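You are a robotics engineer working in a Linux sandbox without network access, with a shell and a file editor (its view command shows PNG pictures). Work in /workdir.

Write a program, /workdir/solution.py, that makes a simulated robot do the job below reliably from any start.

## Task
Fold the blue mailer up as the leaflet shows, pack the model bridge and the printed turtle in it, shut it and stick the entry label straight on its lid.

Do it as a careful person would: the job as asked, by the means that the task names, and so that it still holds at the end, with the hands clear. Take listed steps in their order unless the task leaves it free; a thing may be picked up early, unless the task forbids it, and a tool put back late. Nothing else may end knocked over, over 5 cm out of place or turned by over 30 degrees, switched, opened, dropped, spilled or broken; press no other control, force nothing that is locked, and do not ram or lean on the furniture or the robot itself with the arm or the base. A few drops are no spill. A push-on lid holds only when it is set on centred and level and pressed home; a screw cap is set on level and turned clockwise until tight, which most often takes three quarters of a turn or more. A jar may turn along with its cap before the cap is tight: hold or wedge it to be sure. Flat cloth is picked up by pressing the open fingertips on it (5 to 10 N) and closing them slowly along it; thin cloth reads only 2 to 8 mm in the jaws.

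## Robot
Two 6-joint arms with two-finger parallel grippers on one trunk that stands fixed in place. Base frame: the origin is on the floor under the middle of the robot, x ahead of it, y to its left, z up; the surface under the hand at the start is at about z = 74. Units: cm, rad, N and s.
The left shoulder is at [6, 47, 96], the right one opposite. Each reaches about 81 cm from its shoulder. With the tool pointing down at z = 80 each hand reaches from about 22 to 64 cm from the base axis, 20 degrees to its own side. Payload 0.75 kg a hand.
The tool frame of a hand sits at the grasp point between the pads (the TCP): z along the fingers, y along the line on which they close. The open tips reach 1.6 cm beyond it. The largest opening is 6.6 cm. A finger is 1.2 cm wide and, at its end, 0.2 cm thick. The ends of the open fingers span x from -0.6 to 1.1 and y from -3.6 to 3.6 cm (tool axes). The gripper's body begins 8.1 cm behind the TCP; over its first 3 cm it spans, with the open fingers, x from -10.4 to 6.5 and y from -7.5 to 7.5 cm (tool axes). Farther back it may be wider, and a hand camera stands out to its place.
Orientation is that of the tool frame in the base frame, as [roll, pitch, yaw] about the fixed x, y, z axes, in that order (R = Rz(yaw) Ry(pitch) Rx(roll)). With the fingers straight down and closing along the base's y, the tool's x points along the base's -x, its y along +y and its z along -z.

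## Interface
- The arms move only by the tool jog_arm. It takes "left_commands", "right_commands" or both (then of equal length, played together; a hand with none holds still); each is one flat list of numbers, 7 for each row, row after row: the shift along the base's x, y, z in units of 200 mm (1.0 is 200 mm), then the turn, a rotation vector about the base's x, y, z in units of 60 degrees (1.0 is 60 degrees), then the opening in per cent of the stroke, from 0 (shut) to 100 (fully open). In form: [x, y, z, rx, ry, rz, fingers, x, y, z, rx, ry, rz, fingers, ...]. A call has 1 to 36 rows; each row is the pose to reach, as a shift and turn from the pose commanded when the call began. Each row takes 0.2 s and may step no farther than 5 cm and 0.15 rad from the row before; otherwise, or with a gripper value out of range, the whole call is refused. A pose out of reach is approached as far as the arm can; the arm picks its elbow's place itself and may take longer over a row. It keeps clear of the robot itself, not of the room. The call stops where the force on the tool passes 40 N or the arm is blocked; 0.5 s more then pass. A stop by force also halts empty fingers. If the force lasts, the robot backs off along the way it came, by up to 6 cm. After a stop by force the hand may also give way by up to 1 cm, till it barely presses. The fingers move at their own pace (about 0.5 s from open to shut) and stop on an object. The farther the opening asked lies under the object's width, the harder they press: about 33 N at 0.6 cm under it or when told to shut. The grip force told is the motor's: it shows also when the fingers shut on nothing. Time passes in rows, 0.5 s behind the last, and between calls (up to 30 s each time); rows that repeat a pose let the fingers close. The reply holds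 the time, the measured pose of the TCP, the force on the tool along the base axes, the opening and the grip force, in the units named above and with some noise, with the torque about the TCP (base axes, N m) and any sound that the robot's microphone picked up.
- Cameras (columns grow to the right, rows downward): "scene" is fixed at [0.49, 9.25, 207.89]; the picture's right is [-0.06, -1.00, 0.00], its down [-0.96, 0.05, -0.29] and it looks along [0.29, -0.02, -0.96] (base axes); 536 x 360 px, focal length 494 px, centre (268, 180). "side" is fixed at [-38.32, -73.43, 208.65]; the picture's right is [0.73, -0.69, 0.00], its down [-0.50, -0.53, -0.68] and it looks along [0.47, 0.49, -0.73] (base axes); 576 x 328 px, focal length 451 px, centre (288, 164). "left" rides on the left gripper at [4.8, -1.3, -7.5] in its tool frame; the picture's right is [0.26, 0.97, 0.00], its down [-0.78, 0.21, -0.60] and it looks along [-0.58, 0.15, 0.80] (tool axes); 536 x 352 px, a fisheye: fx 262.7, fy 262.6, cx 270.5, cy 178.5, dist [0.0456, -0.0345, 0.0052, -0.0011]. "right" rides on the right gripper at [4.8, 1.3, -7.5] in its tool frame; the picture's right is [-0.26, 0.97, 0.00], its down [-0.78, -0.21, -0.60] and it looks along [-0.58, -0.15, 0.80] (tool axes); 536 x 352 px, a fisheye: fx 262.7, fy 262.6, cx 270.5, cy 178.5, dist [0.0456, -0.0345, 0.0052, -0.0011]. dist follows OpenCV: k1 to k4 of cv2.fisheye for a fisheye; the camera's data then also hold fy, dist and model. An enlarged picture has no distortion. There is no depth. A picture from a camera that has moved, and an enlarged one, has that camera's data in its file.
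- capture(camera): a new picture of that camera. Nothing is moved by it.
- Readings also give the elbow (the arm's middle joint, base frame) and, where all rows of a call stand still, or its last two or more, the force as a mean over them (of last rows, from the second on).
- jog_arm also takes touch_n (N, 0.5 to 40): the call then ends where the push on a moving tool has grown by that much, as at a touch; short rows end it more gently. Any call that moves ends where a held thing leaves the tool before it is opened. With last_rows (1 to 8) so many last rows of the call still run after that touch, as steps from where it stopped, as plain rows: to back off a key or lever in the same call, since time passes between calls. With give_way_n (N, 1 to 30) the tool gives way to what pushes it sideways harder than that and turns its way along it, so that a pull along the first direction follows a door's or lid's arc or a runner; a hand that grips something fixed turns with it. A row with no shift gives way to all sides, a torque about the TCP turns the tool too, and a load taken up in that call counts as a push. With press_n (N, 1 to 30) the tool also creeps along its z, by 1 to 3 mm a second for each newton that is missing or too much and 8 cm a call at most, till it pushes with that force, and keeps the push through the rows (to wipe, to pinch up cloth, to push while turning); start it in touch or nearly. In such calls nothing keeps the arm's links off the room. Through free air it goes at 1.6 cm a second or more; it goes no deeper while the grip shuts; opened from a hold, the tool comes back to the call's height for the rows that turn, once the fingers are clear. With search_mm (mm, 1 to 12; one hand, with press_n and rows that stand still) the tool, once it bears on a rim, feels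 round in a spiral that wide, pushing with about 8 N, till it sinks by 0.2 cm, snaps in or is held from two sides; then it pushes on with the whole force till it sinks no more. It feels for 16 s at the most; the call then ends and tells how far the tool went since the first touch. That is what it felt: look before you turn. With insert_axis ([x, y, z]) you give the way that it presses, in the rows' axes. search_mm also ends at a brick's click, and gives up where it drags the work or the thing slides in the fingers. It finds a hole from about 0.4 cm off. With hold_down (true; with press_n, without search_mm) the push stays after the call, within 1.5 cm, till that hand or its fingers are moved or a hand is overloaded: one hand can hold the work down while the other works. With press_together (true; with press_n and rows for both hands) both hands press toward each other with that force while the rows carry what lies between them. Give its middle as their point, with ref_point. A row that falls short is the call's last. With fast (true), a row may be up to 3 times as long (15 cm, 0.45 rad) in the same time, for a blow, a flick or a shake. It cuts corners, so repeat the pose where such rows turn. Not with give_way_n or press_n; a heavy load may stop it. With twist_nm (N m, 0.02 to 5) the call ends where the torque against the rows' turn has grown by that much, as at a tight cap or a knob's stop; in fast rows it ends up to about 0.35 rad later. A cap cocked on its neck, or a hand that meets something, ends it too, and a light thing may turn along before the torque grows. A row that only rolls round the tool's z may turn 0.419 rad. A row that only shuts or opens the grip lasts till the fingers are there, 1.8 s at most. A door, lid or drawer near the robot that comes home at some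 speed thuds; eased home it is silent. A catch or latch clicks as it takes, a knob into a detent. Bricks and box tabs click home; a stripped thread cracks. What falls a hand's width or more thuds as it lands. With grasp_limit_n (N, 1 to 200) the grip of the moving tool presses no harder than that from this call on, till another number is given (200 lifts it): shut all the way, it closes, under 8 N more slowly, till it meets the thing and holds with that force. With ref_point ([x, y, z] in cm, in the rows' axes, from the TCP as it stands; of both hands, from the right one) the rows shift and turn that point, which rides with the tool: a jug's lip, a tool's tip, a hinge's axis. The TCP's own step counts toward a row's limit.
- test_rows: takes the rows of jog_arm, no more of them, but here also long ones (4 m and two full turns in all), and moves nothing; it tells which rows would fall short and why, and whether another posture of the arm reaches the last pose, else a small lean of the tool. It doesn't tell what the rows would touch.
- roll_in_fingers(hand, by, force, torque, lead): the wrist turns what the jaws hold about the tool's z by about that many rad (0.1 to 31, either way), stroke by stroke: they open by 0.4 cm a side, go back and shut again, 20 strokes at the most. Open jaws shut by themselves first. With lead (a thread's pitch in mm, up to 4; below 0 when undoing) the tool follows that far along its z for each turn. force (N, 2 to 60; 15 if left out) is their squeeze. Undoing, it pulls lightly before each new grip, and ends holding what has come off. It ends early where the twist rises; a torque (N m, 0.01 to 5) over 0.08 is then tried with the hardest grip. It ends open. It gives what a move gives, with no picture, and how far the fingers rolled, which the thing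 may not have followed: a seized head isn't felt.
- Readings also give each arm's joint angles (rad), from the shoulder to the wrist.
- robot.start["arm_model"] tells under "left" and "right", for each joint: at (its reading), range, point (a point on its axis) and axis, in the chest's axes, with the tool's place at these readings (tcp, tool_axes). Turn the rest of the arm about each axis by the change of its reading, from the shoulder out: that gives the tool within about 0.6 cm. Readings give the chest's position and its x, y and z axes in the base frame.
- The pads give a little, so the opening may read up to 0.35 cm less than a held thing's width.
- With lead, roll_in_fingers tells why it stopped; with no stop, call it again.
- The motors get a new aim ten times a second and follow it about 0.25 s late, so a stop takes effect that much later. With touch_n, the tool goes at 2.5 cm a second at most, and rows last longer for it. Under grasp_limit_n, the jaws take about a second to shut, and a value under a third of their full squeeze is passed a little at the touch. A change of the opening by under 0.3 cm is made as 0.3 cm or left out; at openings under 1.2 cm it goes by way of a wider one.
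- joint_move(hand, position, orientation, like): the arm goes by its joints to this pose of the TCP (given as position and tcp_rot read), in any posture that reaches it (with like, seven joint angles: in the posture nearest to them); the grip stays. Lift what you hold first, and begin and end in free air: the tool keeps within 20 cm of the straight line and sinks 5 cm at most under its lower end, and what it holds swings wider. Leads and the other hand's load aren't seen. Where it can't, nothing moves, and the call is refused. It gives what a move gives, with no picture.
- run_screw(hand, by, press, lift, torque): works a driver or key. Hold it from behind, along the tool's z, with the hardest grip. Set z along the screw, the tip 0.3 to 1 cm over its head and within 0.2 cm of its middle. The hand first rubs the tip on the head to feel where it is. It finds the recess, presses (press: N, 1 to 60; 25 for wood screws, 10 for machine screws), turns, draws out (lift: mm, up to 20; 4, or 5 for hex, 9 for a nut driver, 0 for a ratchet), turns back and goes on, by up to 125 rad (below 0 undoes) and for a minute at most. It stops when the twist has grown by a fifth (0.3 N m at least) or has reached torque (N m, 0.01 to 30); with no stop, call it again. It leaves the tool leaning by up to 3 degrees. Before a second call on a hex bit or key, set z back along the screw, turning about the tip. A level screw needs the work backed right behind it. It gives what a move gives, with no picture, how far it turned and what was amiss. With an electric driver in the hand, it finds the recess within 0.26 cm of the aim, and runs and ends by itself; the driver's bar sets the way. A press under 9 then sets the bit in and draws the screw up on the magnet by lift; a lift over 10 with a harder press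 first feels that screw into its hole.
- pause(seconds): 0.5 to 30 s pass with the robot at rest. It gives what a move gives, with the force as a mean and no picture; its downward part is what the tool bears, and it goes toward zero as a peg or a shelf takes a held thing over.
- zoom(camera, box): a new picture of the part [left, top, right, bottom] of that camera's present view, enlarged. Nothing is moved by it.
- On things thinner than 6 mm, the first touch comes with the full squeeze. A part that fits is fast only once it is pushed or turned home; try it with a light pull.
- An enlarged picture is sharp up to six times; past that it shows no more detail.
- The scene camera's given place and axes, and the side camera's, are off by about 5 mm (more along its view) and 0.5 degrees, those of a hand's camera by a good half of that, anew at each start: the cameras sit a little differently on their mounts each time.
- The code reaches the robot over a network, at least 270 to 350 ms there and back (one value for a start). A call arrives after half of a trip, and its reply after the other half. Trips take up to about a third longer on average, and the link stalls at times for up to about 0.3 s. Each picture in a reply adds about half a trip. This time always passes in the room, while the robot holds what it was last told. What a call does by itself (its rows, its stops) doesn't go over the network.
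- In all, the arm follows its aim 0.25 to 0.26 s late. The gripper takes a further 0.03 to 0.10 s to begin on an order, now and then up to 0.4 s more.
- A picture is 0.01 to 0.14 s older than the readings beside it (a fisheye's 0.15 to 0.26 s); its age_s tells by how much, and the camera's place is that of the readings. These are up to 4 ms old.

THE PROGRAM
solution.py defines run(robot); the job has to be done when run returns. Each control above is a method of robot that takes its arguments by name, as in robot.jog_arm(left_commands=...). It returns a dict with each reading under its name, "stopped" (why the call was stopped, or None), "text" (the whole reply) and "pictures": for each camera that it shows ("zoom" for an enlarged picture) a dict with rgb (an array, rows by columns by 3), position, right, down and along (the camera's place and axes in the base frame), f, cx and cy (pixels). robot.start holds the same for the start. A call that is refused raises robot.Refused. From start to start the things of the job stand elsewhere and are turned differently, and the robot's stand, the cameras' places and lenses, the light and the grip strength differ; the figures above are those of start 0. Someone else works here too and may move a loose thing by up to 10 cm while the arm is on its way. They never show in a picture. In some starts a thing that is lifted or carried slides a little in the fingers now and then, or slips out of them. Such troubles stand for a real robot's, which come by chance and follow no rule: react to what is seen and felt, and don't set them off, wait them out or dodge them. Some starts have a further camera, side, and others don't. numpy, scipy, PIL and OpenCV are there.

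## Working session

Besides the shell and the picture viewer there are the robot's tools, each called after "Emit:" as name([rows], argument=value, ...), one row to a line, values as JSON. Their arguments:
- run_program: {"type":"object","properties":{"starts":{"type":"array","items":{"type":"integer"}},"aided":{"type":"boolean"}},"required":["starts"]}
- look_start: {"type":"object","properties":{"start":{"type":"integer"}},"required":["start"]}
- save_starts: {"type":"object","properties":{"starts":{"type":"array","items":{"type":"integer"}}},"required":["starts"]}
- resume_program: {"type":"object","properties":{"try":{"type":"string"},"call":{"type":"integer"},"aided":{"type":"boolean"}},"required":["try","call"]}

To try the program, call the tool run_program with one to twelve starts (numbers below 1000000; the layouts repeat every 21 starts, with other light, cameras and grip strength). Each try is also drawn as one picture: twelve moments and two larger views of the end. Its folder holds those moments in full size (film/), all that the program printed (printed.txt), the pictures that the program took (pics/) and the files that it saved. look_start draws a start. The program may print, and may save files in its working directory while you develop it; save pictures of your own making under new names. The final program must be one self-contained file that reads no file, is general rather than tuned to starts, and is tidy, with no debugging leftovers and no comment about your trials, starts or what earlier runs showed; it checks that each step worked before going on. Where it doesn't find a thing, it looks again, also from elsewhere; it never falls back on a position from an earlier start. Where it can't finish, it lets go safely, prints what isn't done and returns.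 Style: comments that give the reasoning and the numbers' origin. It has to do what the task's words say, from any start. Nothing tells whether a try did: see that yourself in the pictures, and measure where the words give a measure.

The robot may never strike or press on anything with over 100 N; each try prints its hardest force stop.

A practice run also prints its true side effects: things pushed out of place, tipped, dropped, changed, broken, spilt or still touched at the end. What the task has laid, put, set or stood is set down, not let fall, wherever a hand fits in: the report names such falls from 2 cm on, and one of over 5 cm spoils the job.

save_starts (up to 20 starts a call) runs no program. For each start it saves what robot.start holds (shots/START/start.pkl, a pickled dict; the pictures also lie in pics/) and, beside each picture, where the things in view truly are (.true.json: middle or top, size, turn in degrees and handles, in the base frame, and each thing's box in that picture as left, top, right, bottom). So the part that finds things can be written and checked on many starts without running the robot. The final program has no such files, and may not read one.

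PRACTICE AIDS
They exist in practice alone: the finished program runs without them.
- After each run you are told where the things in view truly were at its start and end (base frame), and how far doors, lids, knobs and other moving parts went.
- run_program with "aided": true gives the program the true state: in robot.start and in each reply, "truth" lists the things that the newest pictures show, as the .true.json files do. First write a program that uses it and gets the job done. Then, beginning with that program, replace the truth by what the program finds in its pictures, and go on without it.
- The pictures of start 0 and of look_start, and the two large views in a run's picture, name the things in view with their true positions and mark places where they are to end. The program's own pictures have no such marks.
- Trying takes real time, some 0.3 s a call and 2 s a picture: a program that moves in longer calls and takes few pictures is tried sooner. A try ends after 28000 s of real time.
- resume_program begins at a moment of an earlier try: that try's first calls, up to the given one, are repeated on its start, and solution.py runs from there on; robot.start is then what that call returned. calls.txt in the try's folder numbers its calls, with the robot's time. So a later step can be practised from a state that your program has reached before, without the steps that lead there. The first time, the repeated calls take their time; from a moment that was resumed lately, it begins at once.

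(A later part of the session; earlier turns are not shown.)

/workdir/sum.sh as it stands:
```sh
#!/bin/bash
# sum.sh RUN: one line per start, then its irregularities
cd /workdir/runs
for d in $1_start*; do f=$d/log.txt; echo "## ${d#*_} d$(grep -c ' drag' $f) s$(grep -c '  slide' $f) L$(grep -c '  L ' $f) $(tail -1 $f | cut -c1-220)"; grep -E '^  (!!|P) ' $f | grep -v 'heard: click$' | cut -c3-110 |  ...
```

Emit:
run_program(starts=[63,65,67,68,69,70,71,72,73,74,75,77], aided=true)

```text
start 63: the program ran to its end; ended at 1190 s after 526 calls; force stops 0; side effects: none; picture: runs/110_start63/film.png
truly, at the start (base frame, cm): blue mailer middle [30.5, 4.3, 74.1], turned -100.0 degrees; model bridge middle [44.1, 23.2, 74.9], turned -120.0 degrees; blue mailer inside top [30.9, 4.2, 74.3], turned -100.0 degrees; printed turtle middle [40.2, 38.0, 74.8], turned 129.0 degrees; entry label middle [48.7, -19.2, 81.5], turned -116.0 degrees; blue mailer right outer wall middle [28.6, -7.2, 74.1], turned to -0.0 degrees (shut 90.0, open 0.0); blue mailer right wall top middle [28.0, -10.4, 74.1], turned to -0.0 degrees (shut 90.0, open 0.0); blue mailer right front ear middle [21.5, -4.8, 74.1], turned to -0.0 degrees (shut 90.0, open 0.0); blue mailer right back ear middle [36.0, -7.3, 74.1], turned to 0.0 degrees (shut 90.0, open 0.0); blue mailer right inner wall middle [27.5, -13.4, 74.1], turned to -0.0 degrees (shut 90.0, open 0.0); blue mailer front wall middle [23.1, 5.5, 74.1], turned to 0.0 degrees (shut 90.0, open 0.0); blue mailer back wall middle [37.9, 3.1, 74.1], turned to -0.0 degrees (shut 90.0, open 0.0); blue mailer left outer wall middle [32.4, 15.9, 74.1], turned to -0.0 degrees (shut 90.0, open 0.0); blue mailer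 left wall top middle [32.9, 19.0, 74.1], turned to -0.0 degrees (shut 90.0, open 0.0); blue mailer left inner wall middle [33.5, 22.0, 74.1], turned to -0.0 degrees (shut 90.0, open 0.0); blue mailer left front ear middle [25.0, 15.9, 74.1], turned to -0.0 degrees (shut 90.0, open 0.0)
truly, at the end (base frame, cm): blue mailer middle [38.4, -2.2, 74.1], turned -107.0 degrees; model bridge middle [39.4, 0.4, 75.2], turned 73.0 degrees; blue mailer inside top [38.7, -2.3, 74.3], turned -107.0 degrees; printed turtle middle [38.3, -6.0, 75.1], turned -18.0 degrees; entry label middle [37.6, -4.0, 79.9], turned -107.0 degrees; label feeder middle [53.0, -21.3, 77.7], turned -116.0 degrees; blue mailer right wall top middle [35.8, -10.3, 79.8], turned to 91.0 degrees (shut 90.0, open 0.0)
truly, parts that move: blue mailer right outer wall turns from 90 (shut) to 0 (open) degrees: -0 at the start, -0 to 90.5 on the way, 89.5 at the end; blue mailer right wall top turns from 90 (shut) to 0 (open) degrees: -0 at the start, -0.2 to 93 on the way, 91 at the end; blue mailer right front ear turns from 90 (shut) to 0 (open) degrees: -0 at the start, -18.1 to 158.4 on the way, 89.4 at the end; blue mailer right back ear turns from 90 (shut) to 0 (open) degrees: 0 at the start, -76.7 to 162.5 on the way, 89.4 at the end; blue mailer right inner wall turns from 90 (shut) to 0 (open) degrees: -0 at the start, -0 to 110.6 on the way, 88.3 at the end; blue mailer front wall turns from 90 (shut) to 0 (open) degrees: 0 at the start, 0 to 144.6 on the way, 89.1 at the end; blue mailer back wall turns from 90 (shut) to 0 (open) degrees: -0 at the start, -0 to 160.9 on the way, 91.3 at the end; blue mailer left outer wall turns from 90 (shut) to 0 (open) degrees: -0 at the start, -0 to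 90.4 on the way, 89.5 at the end

start 65: the program ran to its end; ended at 1200 s after 529 calls; force stops 0; side effects: none; picture: runs/110_start65/film.png
truly, at the start (base frame, cm): blue mailer middle [39.9, -11.1, 74.1], turned -96.0 degrees; model bridge middle [57.7, 14.9, 74.9], turned -53.0 degrees; blue mailer inside top [40.3, -11.2, 74.3], turned -96.0 degrees; printed turtle middle [26.2, 13.3, 74.8], turned -51.0 degrees; entry label middle [46.4, -38.1, 81.5], turned -69.0 degrees; blue mailer left inner wall middle [41.9, 6.8, 74.1], turned to -0.0 degrees (shut 90.0, open 0.0); blue mailer left front ear middle [33.8, 0.1, 74.1], turned to -0.0 degrees (shut 90.0, open 0.0); blue mailer left wall top middle [41.6, 3.7, 74.1], turned to -0.0 degrees (shut 90.0, open 0.0); blue mailer left outer wall middle [41.2, 0.5, 74.1], turned to -0.0 degrees (shut 90.0, open 0.0); blue mailer right inner wall middle [37.9, -29.0, 74.1], turned to -0.0 degrees (shut 90.0, open 0.0); blue mailer right wall top middle [38.3, -25.9, 74.1], turned to -0.0 degrees (shut 90.0, open 0.0); blue mailer right outer wall middle [38.6, -22.7, 74.1], turned to -0.0 degrees (shut 90.0, open 0.0); blue mailer right front ear middle [31.5, -20.7, 74.1], turned to -0.0 degrees (shut 90.0, open 0.0); blue mailer left back ear middle [48.4, -1.5, 74.1], turned to 0.0 degrees (shut 90.0, open 0.0); label feeder middle [50.9, -36.3, 77.7], turned -69.0 degrees; blue mailer right back ear middle [46.0, -22.4, 74.1], turned to 0.0 degrees (shut 90.0, open 0.0)
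truly, at the end (base frame, cm): blue mailer middle [38.2, -0.3, 74.1], turned -101.0 degrees; model bridge middle [38.9, 2.2, 75.2], turned 81.0 degrees; blue mailer inside top [38.6, -0.4, 74.3], turned -101.0 degrees; printed turtle middle [38.3, -4.0, 75.1], turned -11.0 degrees; entry label middle [37.8, -1.8, 79.8], turned -100.0 degrees; label feeder middle [50.9, -36.3, 77.7], turned -69.0 degrees
truly, parts that move: blue mailer left inner wall turns from 90 (shut) to 0 (open) degrees: -0 at the start, -0 to 110 on the way, 87.4 at the end; blue mailer left front ear turns from 90 (shut) to 0 (open) degrees: -0 at the start, -27.8 to 156.5 on the way, 89.4 at the end; blue mailer left wall top turns from 90 (shut) to 0 (open) degrees: -0 at the start, -0.1 to 98.1 on the way, 91.8 at the end; blue mailer left outer wall turns from 90 (shut) to 0 (open) degrees: -0 at the start, -0 to 90.6 on the way, 89.5 at the end; blue mailer right inner wall turns from 90 (shut) to 0 (open) degrees: -0 at the start, -0 to 110.5 on the way, 88.3 at the end; blue mailer right wall top turns from 90 (shut) to 0 (open) degrees: -0 at the start, -0.1 to 92.5 on the way, 90.9 at the end; blue mailer right outer wall turns from 90 (shut) to 0 (open) degrees: -0 at the start, -0 to 90.5 on the way, 89.5 at the end; blue mailer right front ear turns from 90 (shut) to 0 (open) degrees: -0 at the start, -27.8 to 159.5 on the way, 89.4 at the end

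start 67: the program ran to its end; ended at 1185 s after 536 calls; force stops 0; side effects: none; picture: runs/110_start67/film.png
truly, at the start (base frame, cm): blue mailer middle [45.4, 3.9, 74.1], turned 81.0 degrees; model bridge middle [53.3, 28.5, 74.9], turned 171.0 degrees; blue mailer inside top [45.1, 4.0, 74.3], turned 81.0 degrees; printed turtle middle [45.9, 39.2, 74.8], turned 91.0 degrees; entry label middle [47.4, -31.0, 81.5], turned -101.0 degrees; blue mailer right lid wing middle [32.4, 15.9, 74.1], turned to 0.0 degrees (shut 90.0, open 0.0); blue mailer right back ear middle [39.9, 15.5, 74.1], turned to 0.0 degrees (shut 90.0, open 0.0); blue mailer left lid wing middle [29.3, -3.3, 74.1], turned to 0.0 degrees (shut 90.0, open 0.0); blue mailer left back ear middle [36.5, -5.3, 74.1], turned to 0.0 degrees (shut 90.0, open 0.0); blue mailer right inner wall middle [48.3, 21.7, 74.1], turned to -0.0 degrees (shut 90.0, open 0.0); blue mailer right wall top middle [47.8, 18.6, 74.1], turned to -0.0 degrees (shut 90.0, open 0.0); blue mailer lid middle [30.8, 6.3, 74.1], turned to -0.0 degrees (shut 90.0, open 0.0); blue mailer right outer wall middle [47.3, 15.5, 74.1], turned to -0.0 degrees (shut 90.0, open 0.0); blue mailer tuck flap middle [23.9, 7.4, 74.1], turned to -0.0 degrees (shut 90.0, open 0.0); blue mailer back wall middle [38.0, 5.1, 74.1], turned to -0.0 degrees (shut 90.0, open 0.0); blue mailer left outer wall middle [43.6, -7.6, 74.1], turned to -0.0 degrees (shut 90.0, open 0.0)
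truly, at the end (base frame, cm): blue mailer middle [39.4, -5.3, 74.1], turned -91.0 degrees; model bridge middle [39.7, -2.7, 75.2], turned 89.0 degrees; blue mailer inside top [39.8, -5.3, 74.3], turned -91.0 degrees; printed turtle middle [38.7, -8.9, 75.1], turned 178.0 degrees; entry label middle [39.5, -7.3, 79.8], turned -90.0 degrees; label feeder middle [52.1, -31.9, 77.7], turned -101.0 degrees; blue mailer right wall top middle [39.3, -13.8, 79.8], turned to 91.3 degrees (shut 90.0, open 0.0); blue mailer right front ear middle [36.6, -13.7, 76.9], turned to 89.4 degrees (shut 90.0, open 0.0); blue mailer right outer wall middle [39.3, -14.1, 77.0], turned to 89.5 degrees (shut 90.0, open 0.0); blue mailer right inner wall middle [39.3, -13.4, 77.1], turned to 88.0 degrees (shut 90.0, open 0.0); blue mailer right lid wing middle [39.5, -13.0, 77.6], turned to 88.9 degrees (shut 90.0, open 0.0); blue mailer right back ear middle [41.9, -13.8, 76.8], turned to 89.4 degrees (shut 90.0, open 0.0)
truly, parts that move: blue mailer right lid wing turns from 90 (shut) to 0 (open) degrees: 0 at the start, -6.4 to 146.3 on the way, 88.9 at the end; blue mailer right back ear turns from 90 (shut) to 0 (open) degrees: 0 at the start, -77.1 to 161.8 on the way, 89.4 at the end; blue mailer left lid wing turns from 90 (shut) to 0 (open) degrees: 0 at the start, 0 to 150.9 on the way, 89 at the end; blue mailer left back ear turns from 90 (shut) to 0 (open) degrees: 0 at the start, -77.9 to 157.2 on the way, 89.4 at the end; blue mailer right inner wall turns from 90 (shut) to 0 (open) degrees: -0 at the start, -0 to 104.4 on the way, 88 at the end; blue mailer right wall top turns from 90 (shut) to 0 (open) degrees: -0 at the start, -0.1 to 93 on the way, 91.3 at the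 end; blue mailer lid turns from 90 (shut) to 0 (open) degrees: -0 at the start, -97.2 to 91.5 on the way, 91.5 at the end; blue mailer right outer wall turns from 90 (shut) to 0 (open) degrees: -0 at the start, -0 to 90.5 on the way, 89.5 at the end

start 68: the program ran to its end; ended at 1513 s after 652 calls; force stops 1, the hardest at 40 N; side effects: none; picture: runs/110_start68/film.png
truly, at the start (base frame, cm): blue mailer middle [38.4, 15.2, 74.1], turned 102.0 degrees; model bridge middle [47.6, 39.3, 74.9], turned 4.0 degrees; blue mailer inside top [38.0, 15.1, 74.3], turned 102.0 degrees; printed turtle middle [21.9, 32.7, 74.8], turned -99.0 degrees; entry label middle [43.3, -12.6, 81.5], turned -79.0 degrees; blue mailer left lid wing middle [25.8, 2.6, 74.1], turned to 0.0 degrees (shut 90.0, open 0.0); blue mailer left back ear middle [33.3, 3.4, 74.1], turned to 0.0 degrees (shut 90.0, open 0.0); blue mailer right inner wall middle [34.7, 32.8, 74.1], turned to -0.0 degrees (shut 90.0, open 0.0); blue mailer right wall top middle [35.3, 29.7, 74.1], turned to -0.0 degrees (shut 90.0, open 0.0); blue mailer left wall top middle [41.4, 0.6, 74.1], turned to -0.0 degrees (shut 90.0, open 0.0); blue mailer left outer wall middle [40.7, 3.7, 74.1], turned to -0.0 degrees (shut 90.0, open 0.0); blue mailer right outer wall middle [36.0, 26.6, 74.1], turned to -0.0 degrees (shut 90.0, open 0.0); blue mailer left inner wall middle [42.0, -2.4, 74.1], turned to -0.0 degrees (shut 90.0, open 0.0); blue mailer lid middle [23.8, 12.1, 74.1], turned to -0.0 degrees (shut 90.0, open 0.0); blue mailer back wall middle [31.0, 13.6, 74.1], turned to -0.0 degrees (shut 90.0, open 0.0); blue mailer right front ear middle [43.4, 26.9, 74.1], turned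 to -0.0 degrees (shut 90.0, open 0.0)
truly, at the end (base frame, cm): blue mailer middle [38.3, 6.0, 74.1], turned -113.0 degrees; model bridge middle [39.4, 8.6, 75.2], turned 70.0 degrees; blue mailer inside top [38.7, 5.9, 74.3], turned -113.0 degrees; printed turtle middle [37.1, 2.9, 75.1], turned 159.0 degrees; entry label middle [37.7, 4.4, 79.8], turned -113.0 degrees; blue mailer left front ear middle [39.2, 14.9, 76.9], turned to 89.4 degrees (shut 90.0, open 0.0); blue mailer left wall top middle [41.7, 13.9, 79.8], turned to 91.8 degrees (shut 90.0, open 0.0); blue mailer left outer wall middle [41.8, 14.2, 77.0], turned to 89.5 degrees (shut 90.0, open 0.0); blue mailer left inner wall middle [41.5, 13.5, 77.1], turned to 87.4 degrees (shut 90.0, open 0.0); blue mailer left lid wing middle [41.5, 13.0, 77.6], turned to 90.6 degrees (shut 90.0, open 0.0)
truly, parts that move: blue mailer left lid wing turns from 90 (shut) to 0 (open) degrees: 0 at the start, 0 to 152.5 on the way, 90.6 at the end; blue mailer left back ear turns from 90 (shut) to 0 (open) degrees: 0 at the start, -76.9 to 153.1 on the way, 89.4 at the end; blue mailer right inner wall turns from 90 (shut) to 0 (open) degrees: -0 at the start, -0 to 129.6 on the way, 92.3 at the end; blue mailer right wall top turns from 90 (shut) to 0 (open) degrees: -0 at the start, -0.1 to 91.2 on the way, 86.9 at the end; blue mailer left wall top turns from 90 (shut) to 0 (open) degrees: -0 at the start, -0.2 to 93.6 on the way, 91.8 at the end; blue mailer left outer wall turns from 90 (shut) to 0 (open) degrees: -0 at the start, -0.1 to 90.5 on the way, 89.5 at the end; blue mailer right outer wall turns from 90 (shut) to 0 (open) degrees: -0 at the start, -0 to 90.5 on the way, 89.5 at the end;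 blue mailer left inner wall turns from 90 (shut) to 0 (open) degrees: -0 at the start, -0 to 133.5 on the way, 87.4 at the end

start 69: the program ran to its end; ended at 1090 s after 484 calls; force stops 0; side effects: cp label is still touched; picture: runs/110_start69/film.png
truly, at the start (base frame, cm): blue mailer middle [24.8, 0.6, 74.1], turned -90.0 degrees; model bridge middle [27.5, 27.4, 74.9], turned -2.0 degrees; blue mailer inside top [25.2, 0.6, 74.3], turned -90.0 degrees; printed turtle middle [38.5, 21.4, 74.8], turned 166.0 degrees; entry label middle [38.9, -32.6, 81.5], turned -86.0 degrees; blue mailer left inner wall middle [24.7, 18.6, 74.1], turned to -0.0 degrees (shut 90.0, open 0.0); blue mailer left back ear middle [32.1, 11.1, 74.1], turned to 0.0 degrees (shut 90.0, open 0.0); blue mailer left wall top middle [24.7, 15.5, 74.1], turned to -0.0 degrees (shut 90.0, open 0.0); blue mailer left lid wing middle [39.5, 10.4, 74.1], turned to 0.0 degrees (shut 90.0, open 0.0); blue mailer right back ear middle [32.2, -9.9, 74.1], turned to 0.0 degrees (shut 90.0, open 0.0); blue mailer left outer wall middle [24.7, 12.3, 74.1], turned to -0.0 degrees (shut 90.0, open 0.0); blue mailer right wall top middle [24.9, -14.3, 74.1], turned to -0.0 degrees (shut 90.0, open 0.0); blue mailer right outer wall middle [24.8, -11.1, 74.1], turned to -0.0 degrees (shut 90.0, open 0.0); blue mailer right lid wing middle [39.7, -9.1, 74.1], turned to 0.0 degrees (shut 90.0, open 0.0); blue mailer right inner wall middle [24.9, -17.4, 74.1], turned to -0.0 degrees (shut 90.0, open 0.0); blue mailer back wall middle [32.3, 0.6, 74.1], turned to -0.0 degrees (shut 90.0, open 0.0)
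truly, at the end (base frame, cm): blue mailer middle [37.2, -6.2, 74.1], turned -92.0 degrees; model bridge middle [37.6, -3.7, 75.2], turned 87.0 degrees; blue mailer inside top [37.6, -6.2, 74.3], turned -92.0 degrees; printed turtle middle [38.0, -10.0, 75.1], turned -4.0 degrees; entry label middle [31.8, -35.6, 88.2], turned -80.0 degrees; label feeder middle [43.7, -32.2, 77.7], turned -86.0 degrees; blue mailer right wall top middle [36.9, -14.7, 79.9], turned to 90.2 degrees (shut 90.0, open 0.0); blue mailer right front ear middle [34.2, -14.6, 76.9], turned to 89.4 degrees (shut 90.0, open 0.0); blue mailer right outer wall middle [36.9, -15.1, 77.0], turned to 89.5 degrees (shut 90.0, open 0.0); blue mailer right inner wall middle [36.9, -14.4, 77.1], turned to 89.0 degrees (shut 90.0, open 0.0); blue mailer right lid wing middle [37.1, -13.9, 77.6], turned to 90.4 degrees (shut 90.0, open 0.0); blue mailer right back ear middle [39.5, -14.8, 76.8], turned to 89.4 degrees (shut 90.0, open 0.0); blue mailer lid middle [37.3, -6.2, 79.6], turned to 91.5 degrees (shut 90.0, open 0.0); blue mailer front wall middle [32.5, -6.0, 77.0], turned to 89.1 degrees (shut 90.0, open 0.0); blue mailer tuck flap middle [32.8, -6.0, 76.9], turned to 88.0 degrees (shut 90.0, open 0.0); blue mailer back wall middle [41.8, -6.4, 77.0], turned to 91.3 degrees (shut 90.0, open 0.0)
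truly, parts that move: blue mailer left inner wall turns from 90 (shut) to 0 (open) degrees: -0 at the start, -0 to 132.3 on the way, 88.6 at the end; blue mailer left back ear turns from 90 (shut) to 0 (open) degrees: 0 at the start, -77.6 to 156.5 on the way, 89.4 at the end; blue mailer left wall top turns from 90 (shut) to 0 (open) degrees: -0 at the start, -0.2 to 91.9 on the way, 90.7 at the end; blue mailer left lid wing turns from 90 (shut) to 0 (open) degrees: 0 at the start, 0 to 153.2 on the way, 91.2 at the end; blue mailer right back ear turns from 90 (shut) to 0 (open) degrees: 0 at the start, -76.6 to 157 on the way, 89.4 at the end; blue mailer left outer wall turns from 90 (shut) to 0 (open) degrees: -0 at the start, -0 to 90.5 on the way, 89.5 at the end; blue mailer right wall top turns from 90 (shut) to 0 (open) degrees: -0 at the start, -0.1 to 91.9 on the way, 90.2 at the end; blue mailer right outer wall turns from 90 (shut) to 0 (open) degrees: -0 at the start, -0 to 90.5 on the way, 89.5 at the end

start 70: the program ran to its end; ended at 1147 s after 519 calls; force stops 0; side effects: cp box front is still touched; cp box left dust is still touched; cp box left roll is still touched; picture: runs/110_start70/film.png
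truly, at the start (base frame, cm): blue mailer middle [26.9, 1.6, 74.1], turned -100.0 degrees; model bridge middle [47.2, 17.5, 74.9], turned -147.0 degrees; blue mailer inside top [27.3, 1.6, 74.3], turned -100.0 degrees; printed turtle middle [47.4, 34.8, 74.8], turned 142.0 degrees; entry label middle [31.0, -26.4, 81.5], turned -70.0 degrees; blue mailer right outer wall middle [24.8, -9.9, 74.1], turned to -0.0 degrees (shut 90.0, open 0.0); blue mailer right back ear middle [32.2, -10.0, 74.1], turned to 0.0 degrees (shut 90.0, open 0.0); blue mailer back wall middle [34.3, 0.3, 74.1], turned to -0.0 degrees (shut 90.0, open 0.0); blue mailer right wall top middle [24.2, -13.0, 74.1], turned to -0.0 degrees (shut 90.0, open 0.0); blue mailer right front ear middle [17.8, -7.4, 74.1], turned to -0.0 degrees (shut 90.0, open 0.0); blue mailer right inner wall middle [23.7, -16.1, 74.1], turned to -0.0 degrees (shut 90.0, open 0.0); blue mailer right lid wing middle [39.7, -10.6, 74.1], turned to 0.0 degrees (shut 90.0, open 0.0); blue mailer front wall middle [19.5, 2.9, 74.1], turned to 0.0 degrees (shut 90.0, open 0.0); blue mailer lid middle [41.5, -1.0, 74.1], turned to -0.0 degrees (shut 90.0, open 0.0); label feeder middle [35.5, -24.7, 77.7], turned -70.0 degrees; blue mailer left wall top middle [29.5, 16.3, 74.1], turned to -0.0 degrees (shut 90.0, open 0.0)
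truly, at the end (base frame, cm): blue mailer middle [35.3, 14.4, 74.7], turned -93.0 degrees; model bridge middle [36.0, 17.2, 75.7], turned 88.0 degrees; blue mailer inside top [35.7, 14.4, 74.8], turned -93.0 degrees; printed turtle middle [35.7, 10.7, 75.6], turned 177.0 degrees; entry label middle [31.0, -26.4, 81.5], turned -70.0 degrees; blue mailer front wall middle [30.6, 14.6, 78.0], turned to 81.0 degrees (shut 90.0, open 0.0); blue mailer right lid wing middle [39.8, 4.6, 84.0], turned to 24.5 degrees (shut 90.0, open 0.0); blue mailer left front ear middle [33.0, 23.0, 78.0], turned to 89.2 degrees (shut 90.0, open 0.0); blue mailer left inner wall middle [36.0, 22.5, 77.7], turned to 96.8 degrees (shut 90.0, open 0.0); blue mailer right wall top middle [35.5, 5.8, 80.4], turned to 84.6 degrees (shut 90.0, open 0.0); blue mailer left wall top middle [36.4, 22.9, 80.4], turned to 82.4 degrees (shut 90.0, open 0.0); blue mailer left outer wall middle [36.1, 23.2, 77.5], turned to 89.4 degrees (shut 90.0, open 0.0); blue mailer right back ear middle [38.3, 5.7, 77.3], turned to 89.3 degrees (shut 90.0, open 0.0); blue mailer right outer wall middle [35.2, 5.5, 77.5], turned to 89.4 degrees (shut 90.0, open 0.0); blue mailer right inner wall middle [35.2, 6.2, 77.7], turned to 94.6 degrees (shut 90.0, open 0.0); blue mailer left back ear middle [39.2, 22.7, 77.3], turned to 89.3 degrees (shut 90.0, open 0.0)
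truly, parts that move: blue mailer right outer wall turns from 90 (shut) to 0 (open) degrees: -0 at the start, -0 to 90.5 on the way, 89.4 at the end; blue mailer right back ear turns from 90 (shut) to 0 (open) degrees: 0 at the start, -77.1 to 164.2 on the way, 89.3 at the end; blue mailer back wall turns from 90 (shut) to 0 (open) degrees: -0 at the start, -0.1 to 160.5 on the way, 80.1 at the end; blue mailer right wall top turns from 90 (shut) to 0 (open) degrees: -0 at the start, -0.1 to 90.5 on the way, 84.6 at the end; blue mailer right front ear turns from 90 (shut) to 0 (open) degrees: -0 at the start, -27.8 to 159.9 on the way, 89.2 at the end; blue mailer right inner wall turns from 90 (shut) to 0 (open) degrees: -0 at the start, -0 to 110.7 on the way, 94.6 at the end; blue mailer right lid wing turns from 90 (shut) to 0 (open) degrees: 0 at the start, -2.7 to 44.6 on the way, 24.5 at the end; blue mailer front wall turns from 90 (shut) to 0 (open) degrees: 0 at the start, 0 to 148.5 on the way, 81 at the end

start 71: the program ran to its end; ended at 1198 s after 517 calls; force stops 0; side effects: none; picture: runs/110_start71/film.png
truly, at the start (base frame, cm): blue mailer middle [40.7, -3.6, 74.1], turned -110.0 degrees; model bridge middle [57.1, 11.9, 74.9], turned 65.0 degrees; blue mailer inside top [41.1, -3.8, 74.3], turned -110.0 degrees; printed turtle middle [36.7, 25.0, 74.8], turned 46.0 degrees; entry label middle [48.6, -34.1, 81.5], turned -99.0 degrees; blue mailer right outer wall middle [36.7, -14.6, 74.1], turned to -0.0 degrees (shut 90.0, open 0.0); blue mailer right front ear middle [30.2, -11.0, 74.1], turned to -0.0 degrees (shut 90.0, open 0.0); blue mailer right wall top middle [35.6, -17.6, 74.1], turned to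 -0.0 degrees (shut 90.0, open 0.0); blue mailer right inner wall middle [34.6, -20.5, 74.1], turned to -0.0 degrees (shut 90.0, open 0.0); blue mailer left front ear middle [37.3, 8.7, 74.1], turned to -0.0 degrees (shut 90.0, open 0.0); blue mailer right back ear middle [44.0, -16.0, 74.1], turned to 0.0 degrees (shut 90.0, open 0.0); blue mailer left inner wall middle [46.8, 13.3, 74.1], turned to -0.0 degrees (shut 90.0, open 0.0); blue mailer left wall top middle [45.7, 10.4, 74.1], turned to -0.0 degrees (shut 90.0, open 0.0); blue mailer front wall middle [33.6, -1.1, 74.1], turned to 0.0 degrees (shut 90.0, open 0.0); blue mailer left outer wall middle [44.6, 7.4, 74.1], turned to -0.0 degrees (shut 90.0, open 0.0); blue mailer back wall middle [47.7, -6.2, 74.1], turned to -0.0 degrees (shut 90.0, open 0.0)
truly, at the end (base frame, cm): blue mailer middle [37.9, 0.2, 74.1], turned -102.0 degrees; model bridge middle [38.5, 2.9, 75.2], turned 79.0 degrees; blue mailer inside top [38.3, 0.1, 74.3], turned -102.0 degrees; printed turtle middle [36.7, -3.3, 75.1], turned 168.0 degrees; entry label middle [37.2, -1.5, 79.8], turned -102.0 degrees; label feeder middle [53.4, -34.8, 77.7], turned -99.0 degrees
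truly, parts that move: blue mailer right outer wall turns from 90 (shut) to 0 (open) degrees: -0 at the start, -0 to 90.4 on the way, 89.5 at the end; blue mailer right front ear turns from 90 (shut) to 0 (open) degrees: -0 at the start, -25.1 to 156.9 on the way, 89.4 at the end; blue mailer right wall top turns from 90 (shut) to 0 (open) degrees: -0 at the start, -0.1 to 92.3 on the way, 90.9 at the end; blue mailer right inner wall turns from 90 (shut) to 0 (open) degrees: -0 at the start, -0 to 110.7 on the way, 88.4 at the end; blue mailer left front ear turns from 90 (shut) to 0 (open) degrees: -0 at the start, -25.1 to 160.7 on the way, 89.4 at the end; blue mailer right back ear turns from 90 (shut) to 0 (open) degrees: 0 at the start, -77.1 to 156.7 on the way, 89.4 at the end; blue mailer left inner wall turns from 90 (shut) to 0 (open) degrees: -0 at the start, -0 to 110.9 on the way, 84.7 at the end; blue mailer left wall top turns from 90 (shut) to 0 (open) degrees: -0 at the start, -0.1 to 98 on the way, 94.6 at the end

start 72: the program ran to its end; ended at 1245 s after 540 calls; force stops 0; side effects: none; picture: runs/110_start72/film.png
truly, at the start (base frame, cm): blue mailer middle [30.5, -18.1, 74.1], turned -100.0 degrees; model bridge middle [42.2, 13.6, 74.9], turned -140.0 degrees; blue mailer inside top [30.9, -18.1, 74.3], turned -100.0 degrees; printed turtle middle [24.5, 15.7, 74.8], turned -97.0 degrees; entry label middle [45.0, -37.3, 81.5], turned -105.0 degrees; label feeder middle [49.7, -38.5, 77.7], turned -105.0 degrees; blue mailer left inner wall middle [33.5, -0.3, 74.1], turned to -0.0 degrees (shut 90.0, open 0.0); blue mailer left wall top middle [33.0, -3.4, 74.1], turned to -0.0 degrees (shut 90.0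, open 0.0); blue mailer left outer wall middle [32.5, -6.5, 74.1], turned to -0.0 degrees (shut 90.0, open 0.0); blue mailer right lid wing middle [43.5, -30.2, 74.1], turned to 0.0 degrees (shut 90.0, open 0.0); blue mailer left back ear middle [39.5, -8.9, 74.1], turned to 0.0 degrees (shut 90.0, open 0.0); blue mailer right back ear middle [36.0, -29.6, 74.1], turned to 0.0 degrees (shut 90.0, open 0.0); blue mailer left front ear middle [25.0, -6.5, 74.1], turned to -0.0 degrees (shut 90.0, open 0.0); blue mailer right inner wall middle [27.5, -35.8, 74.1], turned to -0.0 degrees (shut 90.0, open 0.0); blue mailer right wall top middle [28.0, -32.7, 74.1], turned to -0.0 degrees (shut 90.0, open 0.0); blue mailer left lid wing middle [46.7, -10.9, 74.1], turned to 0.0 degrees (shut 90.0, open 0.0)
truly, at the end (base frame, cm): blue mailer middle [38.7, -0.8, 74.1], turned -100.0 degrees; model bridge middle [39.2, 2.1, 75.2], turned -99.0 degrees; blue mailer inside top [39.1, -0.8, 74.3], turned -100.0 degrees; printed turtle middle [38.8, -4.3, 75.1], turned -10.0 degrees; entry label middle [38.1, -2.6, 79.8], turned -100.0 degrees; label feeder middle [49.7, -38.5, 77.7], turned -105.0 degrees
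truly, parts that move: blue mailer left inner wall turns from 90 (shut) to 0 (open) degrees: -0 at the start, -0.5 to 110.2 on the way, 87 at the end; blue mailer left wall top turns from 90 (shut) to 0 (open) degrees: -0 at the start, -0.3 to 98.2 on the way, 92.3 at the end; blue mailer left outer wall turns from 90 (shut) to 0 (open) degrees: -0 at the start, -0.1 to 90.4 on the way, 89.5 at the end; blue mailer right lid wing turns from 90 (shut) to 0 (open) degrees: 0 at the start, -7 to 151 on the way, 89.2 at the end; blue mailer left back ear turns from 90 (shut) to 0 (open) degrees: 0 at the start, -77.1 to 156.2 on the way, 89.4 at the end; blue mailer right back ear turns from 90 (shut) to 0 (open) degrees: 0 at the start, -76.3 to 153.3 on the way, 89.4 at the end; blue mailer left front ear turns from 90 (shut) to 0 (open) degrees: -0 at the start, -26.2 to 156.4 on the way, 89.4 at the end; blue mailer right inner wall turns from 90 (shut) to 0 (open) degrees: -0 at the start, -0 to 110.3 on the way, 88.3 at the end

start 73: the program ran to its end; ended at 1212 s after 532 calls; force stops 0; side effects: none; picture: runs/110_start73/film.png
truly, at the start (base frame, cm): blue mailer middle [35.6, 1.7, 74.1], turned -108.0 degrees; model bridge middle [33.8, 29.3, 74.9], turned 72.0 degrees; blue mailer inside top [36.0, 1.6, 74.3], turned -108.0 degrees; printed turtle middle [47.7, 27.5, 74.8], turned 117.0 degrees; entry label middle [46.9, -26.0, 81.5], turned -79.0 degrees; blue mailer left inner wall middle [41.1, 18.8, 74.1], turned to -0.0 degrees (shut 90.0, open 0.0); blue mailer left wall top middle [40.1, 15.9, 74.1], turned to -0.0 degrees (shut 90.0, open 0.0); blue mailer left front ear middle [31.8, 13.9, 74.1], turned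 to -0.0 degrees (shut 90.0, open 0.0); blue mailer left outer wall middle [39.2, 12.8, 74.1], turned to -0.0 degrees (shut 90.0, open 0.0); blue mailer left back ear middle [45.8, 9.5, 74.1], turned to 0.0 degrees (shut 90.0, open 0.0); blue mailer front wall middle [28.5, 4.0, 74.1], turned to 0.0 degrees (shut 90.0, open 0.0); blue mailer right front ear middle [25.4, -6.1, 74.1], turned to -0.0 degrees (shut 90.0, open 0.0); blue mailer right outer wall middle [32.1, -9.5, 74.1], turned to -0.0 degrees (shut 90.0, open 0.0); blue mailer right wall top middle [31.1, -12.5, 74.1], turned to -0.0 degrees (shut 90.0, open 0.0); blue mailer right inner wall middle [30.2, -15.4, 74.1], turned to -0.0 degrees (shut 90.0, open 0.0); blue mailer left lid wing middle [52.7, 6.5, 74.1], turned to 0.0 degrees (shut 90.0, open 0.0)
truly, at the end (base frame, cm): blue mailer middle [36.0, -1.3, 74.1], turned -98.0 degrees; model bridge middle [36.6, 1.2, 75.2], turned 81.0 degrees; blue mailer inside top [36.4, -1.4, 74.3], turned -98.0 degrees; printed turtle middle [35.1, -4.9, 75.1], turned 170.0 degrees; entry label middle [35.7, -2.7, 79.8], turned -98.0 degrees; label feeder middle [51.7, -25.1, 77.7], turned -79.0 degrees; blue mailer right wall top middle [34.8, -9.8, 79.9], turned to 90.2 degrees (shut 90.0, open 0.0)
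truly, parts that move: blue mailer left inner wall turns from 90 (shut) to 0 (open) degrees: -0 at the start, -0 to 132.7 on the way, 89.5 at the end; blue mailer left wall top turns from 90 (shut) to 0 (open) degrees: -0 at the start, -0.1 to 91.9 on the way, 89.8 at the end; blue mailer left front ear turns from 90 (shut) to 0 (open) degrees: -0 at the start, -18.5 to 156.4 on the way, 89.4 at the end; blue mailer left outer wall turns from 90 (shut) to 0 (open) degrees: -0 at the start, -0.1 to 90.5 on the way, 89.5 at the end; blue mailer left back ear turns from 90 (shut) to 0 (open) degrees: 0 at the start, -78.6 to 154.3 on the way, 89.4 at the end; blue mailer front wall turns from 90 (shut) to 0 (open) degrees: 0 at the start, 0 to 144.7 on the way, 89.1 at the end; blue mailer right front ear turns from 90 (shut) to 0 (open) degrees: -0 at the start, -18.5 to 154.8 on the way, 89.4 at the end; blue mailer right outer wall turns from 90 (shut) to 0 (open) degrees: -0 at the start, -0 to 90.5 on the way, 89.5 at the end

start 74: the program ran to its end; ended at 1048 s after 438 calls; force stops 0; side effects: none; picture: runs/110_start74/film.png
truly, at the start (base frame, cm): blue mailer middle [42.2, 7.8, 74.1], turned 46.0 degrees; model bridge middle [53.2, 36.8, 74.9], turned 54.0 degrees; blue mailer inside top [41.9, 8.1, 74.3], turned 46.0 degrees; printed turtle middle [62.5, 12.3, 74.8], turned -155.0 degrees; entry label middle [47.5, -19.5, 81.5], turned -125.0 degrees; blue mailer right lid wing middle [38.3, 25.1, 74.1], turned to 0.0 degrees (shut 90.0, open 0.0); blue mailer left wall top middle [31.9, -2.9, 74.1], turned to -0.0 degrees (shut 90.0, open 0.0); blue mailer lid middle [31.5, 18.1, 74.1], turned to -0.0 degrees (shut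 90.0, open 0.0); blue mailer left outer wall middle [34.1, -0.6, 74.1], turned to -0.0 degrees (shut 90.0, open 0.0); blue mailer left inner wall middle [29.8, -5.2, 74.1], turned to 0.0 degrees (shut 90.0, open 0.0); blue mailer left front ear middle [40.3, -4.8, 74.1], turned to -0.0 degrees (shut 90.0, open 0.0); blue mailer back wall middle [36.8, 13.0, 74.1], turned to -0.0 degrees (shut 90.0, open 0.0); blue mailer right back ear middle [44.2, 20.5, 74.1], turned to 0.0 degrees (shut 90.0, open 0.0); blue mailer tuck flap middle [26.5, 22.9, 74.1], turned to -0.0 degrees (shut 90.0, open 0.0); blue mailer left back ear middle [29.7, 5.3, 74.1], turned to 0.0 degrees (shut 90.0, open 0.0); blue mailer right outer wall middle [50.3, 16.3, 74.1], turned to -0.0 degrees (shut 90.0, open 0.0)
truly, at the end (base frame, cm): blue mailer middle [38.5, 1.7, 74.1], turned -93.0 degrees; model bridge middle [38.4, 51.8, 74.9], turned -179.0 degrees; blue mailer inside top [38.9, 1.6, 74.3], turned -93.0 degrees; printed turtle middle [47.1, 45.7, 74.8], turned 1.0 degrees; entry label middle [47.5, -19.5, 81.5], turned -125.0 degrees; blue mailer right wall top middle [38.0, -6.8, 79.8], turned to 90.9 degrees (shut 90.0, open 0.0); blue mailer right inner wall middle [38.1, -6.5, 77.1], turned to 88.4 degrees (shut 90.0, open 0.0); blue mailer right outer wall middle [38.0, -7.2, 77.0], turned to 89.5 degrees (shut 90.0, open 0.0); blue mailer front wall middle [33.9, 1.9, 77.0], turned to 90.1 degrees (shut 90.0, open 0.0); blue mailer right front ear middle [35.4, -6.7, 76.8], turned to 89.4 degrees (shut 90.0, open 0.0); blue mailer right back ear middle [40.6, -7.0, 76.8], turned to 89.4 degrees (shut 90.0, open 0.0); blue mailer right lid wing middle [46.2, -8.5,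 82.4], turned to 1.0 degrees (shut 90.0, open 0.0); blue mailer left front ear middle [36.3, 10.4, 76.8], turned to 87.7 degrees (shut 90.0, open 0.0); blue mailer lid middle [46.8, 1.2, 82.4], turned to -57.0 degrees (shut 90.0, open 0.0); blue mailer back wall middle [43.1, 1.4, 77.0], turned to 91.0 degrees (shut 90.0, open 0.0); blue mailer left back ear middle [41.5, 10.0, 76.8], turned to 90.7 degrees (shut 90.0, open 0.0)
truly, parts that move: blue mailer right lid wing turns from 90 (shut) to 0 (open) degrees: 0 at the start, -0.1 to 4.5 on the way, 1 at the end; blue mailer left wall top turns from 90 (shut) to 0 (open) degrees: -0 at the start, -0.2 to -0 on the way, -0.1 at the end; blue mailer lid turns from 90 (shut) to 0 (open) degrees: -0 at the start, -98.6 to 10.5 on the way, -57 at the end; blue mailer left outer wall turns from 90 (shut) to 0 (open) degrees: -0 at the start, -0 to 3.8 on the way, 0.1 at the end; blue mailer left inner wall turns from 90 (shut) to 0 (open) degrees: 0 at the start, 0 to 0.2 on the way, 0 at the end; blue mailer left front ear turns from 90 (shut) to 0 (open) degrees: -0 at the start, -14.4 to 159.4 on the way, 87.7 at the end; blue mailer back wall turns from 90 (shut) to 0 (open) degrees: -0 at the start, -0 to 161 on the way, 91 at the end; blue mailer right back ear turns from 90 (shut) to 0 (open) degrees: 0 at the start, -77.4 to 163.7 on the way, 89.4 at the end

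start 75: the program ran to its end; ended at 1143 s after 507 calls; force stops 0; side effects: none; picture: runs/110_start75/film.png
truly, at the start (base frame, cm): blue mailer middle [38.9, 7.0, 74.1], turned -106.0 degrees; model bridge middle [53.2, 34.7, 74.9], turned 105.0 degrees; blue mailer inside top [39.3, 6.9, 74.3], turned -106.0 degrees; printed turtle middle [43.7, 44.1, 74.8], turned 39.0 degrees; entry label middle [61.0, -20.6, 81.5], turned -99.0 degrees; blue mailer right front ear middle [28.9, -1.0, 74.1], turned to -0.0 degrees (shut 90.0, open 0.0); blue mailer left front ear middle [34.8, 19.1, 74.1], turned to -0.0 degrees (shut 90.0, open 0.0); blue mailer right wall top middle [34.7, -7.3, 74.1], turned to -0.0 degrees (shut 90.0, open 0.0); blue mailer right outer wall middle [35.6, -4.2, 74.1], turned to -0.0 degrees (shut 90.0, open 0.0); blue mailer right inner wall middle [33.9, -10.3, 74.1], turned to -0.0 degrees (shut 90.0, open 0.0); blue mailer left wall top middle [43.1, 21.3, 74.1], turned to -0.0 degrees (shut 90.0, open 0.0); blue mailer left inner wall middle [43.9, 24.3, 74.1], turned to -0.0 degrees (shut 90.0, open 0.0); blue mailer left outer wall middle [42.2, 18.2, 74.1], turned to -0.0 degrees (shut 90.0, open 0.0); blue mailer front wall middle [31.7, 9.1, 74.1], turned to 0.0 degrees (shut 90.0, open 0.0); blue mailer right back ear middle [43.0, -5.1, 74.1], turned to 0.0 degrees (shut 90.0, open 0.0); blue mailer left back ear middle [48.9, 15.0, 74.1], turned to 0.0 degrees (shut 90.0, open 0.0)
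truly, at the end (base frame, cm): blue mailer middle [38.0, -4.2, 74.1], turned -89.0 degrees; model bridge middle [37.9, -1.1, 75.2], turned -87.0 degrees; blue mailer inside top [38.4, -4.1, 74.3], turned -89.0 degrees; printed turtle middle [38.9, -7.9, 75.1], turned 1.0 degrees; entry label middle [37.7, -5.9, 79.8], turned -90.0 degrees; blue mailer right wall top middle [38.2, -12.7, 79.8], turned to 91.1 degrees (shut 90.0, open 0.0); blue mailer right front ear middle [35.5, -12.7, 76.9], turned to 89.4 degrees (shut 90.0, open 0.0); blue mailer right outer wall middle [38.2, -13.0, 77.0], turned to 89.5 degrees (shut 90.0, open 0.0); blue mailer right inner wall middle [38.2, -12.3, 77.1], turned to 88.2 degrees (shut 90.0, open 0.0); blue mailer right lid wing middle [38.3, -11.8, 77.6], turned to 90.9 degrees (shut 90.0, open 0.0); blue mailer right back ear middle [40.7, -12.6, 76.8], turned to 89.4 degrees (shut 90.0, open 0.0)
truly, parts that move: blue mailer right front ear turns from 90 (shut) to 0 (open) degrees: -0 at the start, -27.8 to 153.7 on the way, 89.4 at the end; blue mailer left front ear turns from 90 (shut) to 0 (open) degrees: -0 at the start, -27.8 to 156.5 on the way, 89.4 at the end; blue mailer right wall top turns from 90 (shut) to 0 (open) degrees: -0 at the start, -0.1 to 92.8 on the way, 91.1 at the end; blue mailer right outer wall turns from 90 (shut) to 0 (open) degrees: -0 at the start, -0 to 90.5 on the way, 89.5 at the end; blue mailer right inner wall turns from 90 (shut) to 0 (open) degrees: -0 at the start, -0 to 110.8 on the way, 88.2 at the end; blue mailer left wall top turns from 90 (shut) to 0 (open) degrees: -0 at the start, -0.1 to 98.3 on the way, 92.4 at the end; blue mailer left inner wall turns from 90 (shut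) to 0 (open) degrees: -0 at the start, -0 to 99.9 on the way, 86.9 at the end; blue mailer left outer wall turns from 90 (shut) to 0 (open) degrees: -0 at the start, -0 to 90.4 on the way, 89.5 at the end

start 77: the program ran to its end; ended at 1324 s after 582 calls; force stops 2, the hardest at 40 N; side effects: none; picture: runs/110_start77/film.png
truly, at the start (base frame, cm): blue mailer middle [37.8, 12.0, 74.1], turned -172.0 degrees; model bridge middle [35.0, 44.9, 74.9], turned 100.0 degrees; blue mailer inside top [37.9, 11.6, 74.3], turned -172.0 degrees; printed turtle middle [24.5, 37.9, 74.8], turned -34.0 degrees; entry label middle [35.6, -25.5, 81.5], turned -111.0 degrees; blue mailer right back ear middle [28.4, 3.3, 74.1], turned to 0.0 degrees (shut 90.0, open 0.0); blue mailer right lid wing middle [30.2, -4.0, 74.1], turned to 0.0 degrees (shut 90.0, open 0.0); blue mailer right outer wall middle [26.2, 10.4, 74.1], turned to -0.0 degrees (shut 90.0, open 0.0); blue mailer right wall top middle [23.1, 10.0, 74.1], turned to -0.0 degrees (shut 90.0, open 0.0); blue mailer back wall middle [38.9, 4.6, 74.1], turned to -0.0 degrees (shut 90.0, open 0.0); blue mailer right inner wall middle [20.0, 9.6, 74.1], turned to -0.0 degrees (shut 90.0, open 0.0); blue mailer lid middle [39.9, -2.7, 74.1], turned to -0.0 degrees (shut 90.0, open 0.0); blue mailer right front ear middle [26.4, 17.9, 74.1], turned to -0.0 degrees (shut 90.0, open 0.0); blue mailer tuck flap middle [40.8, -9.6, 74.1], turned to -0.0 degrees (shut 90.0, open 0.0); blue mailer front wall middle [36.8, 19.4, 74.1], turned to 0.0 degrees (shut 90.0, open 0.0); blue mailer left back ear middle [49.2, 6.2, 74.1], turned to 0.0 degrees (shut 90.0, open 0.0)
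truly, at the end (base frame, cm): blue mailer middle [40.5, -1.4, 74.1], turned -99.0 degrees; model bridge middle [41.2, 1.7, 75.2], turned -97.0 degrees; blue mailer inside top [40.9, -1.4, 74.3], turned -99.0 degrees; printed turtle middle [39.5, -5.0, 75.1], turned 170.0 degrees; entry label middle [39.9, -3.1, 79.8], turned -98.0 degrees; label feeder middle [40.0, -27.3, 77.7], turned -111.0 degrees
truly, parts that move: blue mailer right back ear turns from 90 (shut) to 0 (open) degrees: 0 at the start, -76.5 to 157.7 on the way, 89.4 at the end; blue mailer right lid wing turns from 90 (shut) to 0 (open) degrees: 0 at the start, -6.1 to 151.9 on the way, 90.3 at the end; blue mailer right outer wall turns from 90 (shut) to 0 (open) degrees: -0 at the start, -0 to 91.3 on the way, 89.5 at the end; blue mailer right wall top turns from 90 (shut) to 0 (open) degrees: -0 at the start, -0.2 to 92.4 on the way, 90.9 at the end; blue mailer back wall turns from 90 (shut) to 0 (open) degrees: -0 at the start, -0 to 160.8 on the way, 91.3 at the end; blue mailer right inner wall turns from 90 (shut) to 0 (open) degrees: -0 at the start, -40.9 to 108.5 on the way, 88.4 at the end; blue mailer lid turns from 90 (shut) to 0 (open) degrees: -0 at the start, -99.3 to 91.5 on the way, 91.5 at the end; blue mailer right front ear turns from 90 (shut) to 0 (open) degrees: -0 at the start, -20.3 to 155.6 on the way, 89.4 at the end
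```

```bash
cd /workdir; ./sum.sh 110 8
```

```text
## start63 d2 s6 L18 == 14: call 526, 1188 s sim, 1731 real
## start65 d3 s4 L19 == 14: call 529, 1199 s sim, 1726 real
## start67 d2 s5 L17 == 14: call 536, 1184 s sim, 1758 real
## start68 d6 s10 L17 == 14: call 652, 1512 s sim, 2166 real
!! 124 stopped in row 14 (left hand): FORCE at 40 N 
## start69 d2 s4 L18 FAIL 14 stick the label on 484 Trouble('a hand was stopped on its way') travel:1746 < park:1757 < stand_back:1822 < stick_label:2181
!! 482 right hand out of reach, approached as far as the arm can: row 2 (row 2: the arm would meet the robot
P 482 Once more: a hand was stopped on its way.
!! 484 right hand out of reach, approached as far as the arm can: row 7 (row 7: the arm would meet the robot
## start70 d3 s7 L20 FAIL 12 fold the lid's right wing 519 Trouble('the right lid wing does not stay in') wing:2102
## start71 d2 s5 L18 == 14: call 517, 1196 s sim, 1730 real
## start72 d4 s6 L18 == 14: call 540, 1244 s sim, 1804 real
!! 498 stopped in row 3 (right hand): the held thing left the tool; the commanded pose is now the measured o
## start73 d2 s7 L17 == 14: call 532, 1210 s sim, 1753 real
!! 487 stopped in row 1 (right hand): the held thing left the tool; the commanded pose is now the measured o
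## start74 d3 s3 L13 FAIL 5 fold and lock the right side wall 438 Trouble('the right side wall springs open') side_wall:2070
!! 297 stopped in row 21 (right hand): the held thing left the tool; the commanded pose is now the measured 
## start75 d3 s3 L19 == 14: call 507, 1142 s sim, 1667 real
!! 296 heard: click stopped in row 4 (left hand): the held thing left the tool; the commanded pose is now th
!! 463 stopped in row 2 (right hand): the held thing left the tool; the commanded pose is now the measured o
## start77 d3 s8 L17 == 14: call 582, 1323 s sim, 1968 real
!! 285 stopped in row 19 (right hand): FORCE at 40 N 
!! 287 stopped in row 13 (right hand): FORCE at 40 N 
P 288 Once more: a hand was stopped in the midst of a fold.
!! 289 stopped in row 3 (right hand): the held thing left the tool; the commanded pose is now the measured o
!! 311 stopped in row 4 (right hand): the held thing left the tool; the commanded pose is now the measured o
!! 383 stopped in row 4 (left hand): the held thing left the tool; the commanded pose is now the measured on
```

```bash
cd /workdir && tail -12 runs/110_start69/log.txt | cut -c1-260; cat tr.sh; ./tr.sh 110_start69 470 484 | cut -c1-200; grep -E '^48[0-4]' runs/110_start69/calls.txt | cut -c1-200
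```

```text
== 11: call 425, 937 s sim, 1358 real
  slide 431 (30.0 6.0 -120) got (30.0 6.0 -120)
  L 442 (30.4 6.0 -118) a0.98 e(-0.0 0.2 0) lid=-58 rlw=89/90
== 12: call 442, 984 s sim, 1457 real
  slide 451 (38.0 -6.0 -90) got (37.7 -6.3 -92)
  L 473 (37.7 -6.5 -92) a0.99 e(0.1 -0.0 -1) lid=92 tf=88
== 13: call 473, 1060 s sim, 1574 real
  label_in 475 None
  !! 482 right hand out of reach, approached as far as the arm can: row 2 (row 2: the arm would meet the robot's body; short by 1.7 cm and 
  P 482 Once more: a hand was stopped on its way.
  !! 484 right hand out of reach, approached as far as the arm can: row 7 (row 7: the arm would meet the robot's body; short by 0.4 cm and 
FAIL 14 stick the label on 484 Trouble('a hand was stopped on its way') travel:1746 < park:1757 < stand_back:1822 < stick_label:2181
#!/bin/bash
awk -v a=$2 -v b=$3 '$2>=a && $2<=b' /workdir/runs/$1/trace.txt | sed 's/  */ /g; s/\[ /[/g; s/ \]/]/g; s/\. / /g; s/\.\]/]/g; s/perform/p/; s/-0\([] ]\)/0\1/g' | cut -c1-170
 m 470 f l [-11.2 0 8.2] e[0.1 0 0.2] F[4 5 -5] g0.0 | r [-0.5 -5.7 6.1] e[0.3 -0.3 -0.2] F[2 -1 13] g4.8
 m 471 f r [-0.5 -5.7 13] e[-0.1 0 0.1] F[0 0 -4] g4.9
 m 472 f l [-56.2 -12.6 22] e[-0.1 0 0] F[1 3 -1] g0.0 | r [43.7 -9.6 22] e[0 -0.1 0] F[0 1 -4] g4.9
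 L 473 (37.7 -6.5 -92) a0.99 e(0.1 -0.0 -1) lid=92 tf=88
 l 474 (37.7 -6.5 -93) a0.99 e(0.1 -0.0 -1)
 label_in 475 None
 m 478 f r [30.6 -1 8.5] e[-0.1 0.2 0] F[1 2 0] g3.1
 m 479 f r [26.5 1.1 7.6] e[0 0 -0.2] F[0 -3 2] g3.1
 m 480 f r [26.5 0.6 7.6] e[0 0 0] F[-1 0 4] g0.0
 m 481 f r [27.1 -5.2 10.3] e[-0.1 0.2 0.1] F[0 2 -6] g0.0
 !! 482 right hand out of reach, approached as far as the arm can: row 2 (row 2: the arm would meet the robot's body; short by 1.7 cm and 
 m 482 f l [-51.5 -11.9 21.1] e[0 0 0] F[0 -4 -2] g0.0 | r [28.4 -5.6 10.6] e[0 0 0] F[0 2 -6] g0.0
 P 482 Once more: a hand was stopped on its way.
 m 483 f l [-51.5 -11.9 21.1] e[0.2 0.5 0.1] F[-1 -4 -2] g3.5
 !! 484 right hand out of reach, approached as far as the arm can: row 7 (row 7: the arm would meet the robot's body; short by 0.4 cm and 
 m 484 f r [29.8 -6.1 14.7] e[0 0 0] F[-1 -2 -4] g0.0
480 1079.8 s jog_arm
481 1084.0 s jog_arm
482 1085.6 s jog_arm
483 1087.1 s jog_arm
484 1090.1 s jog_arm
```

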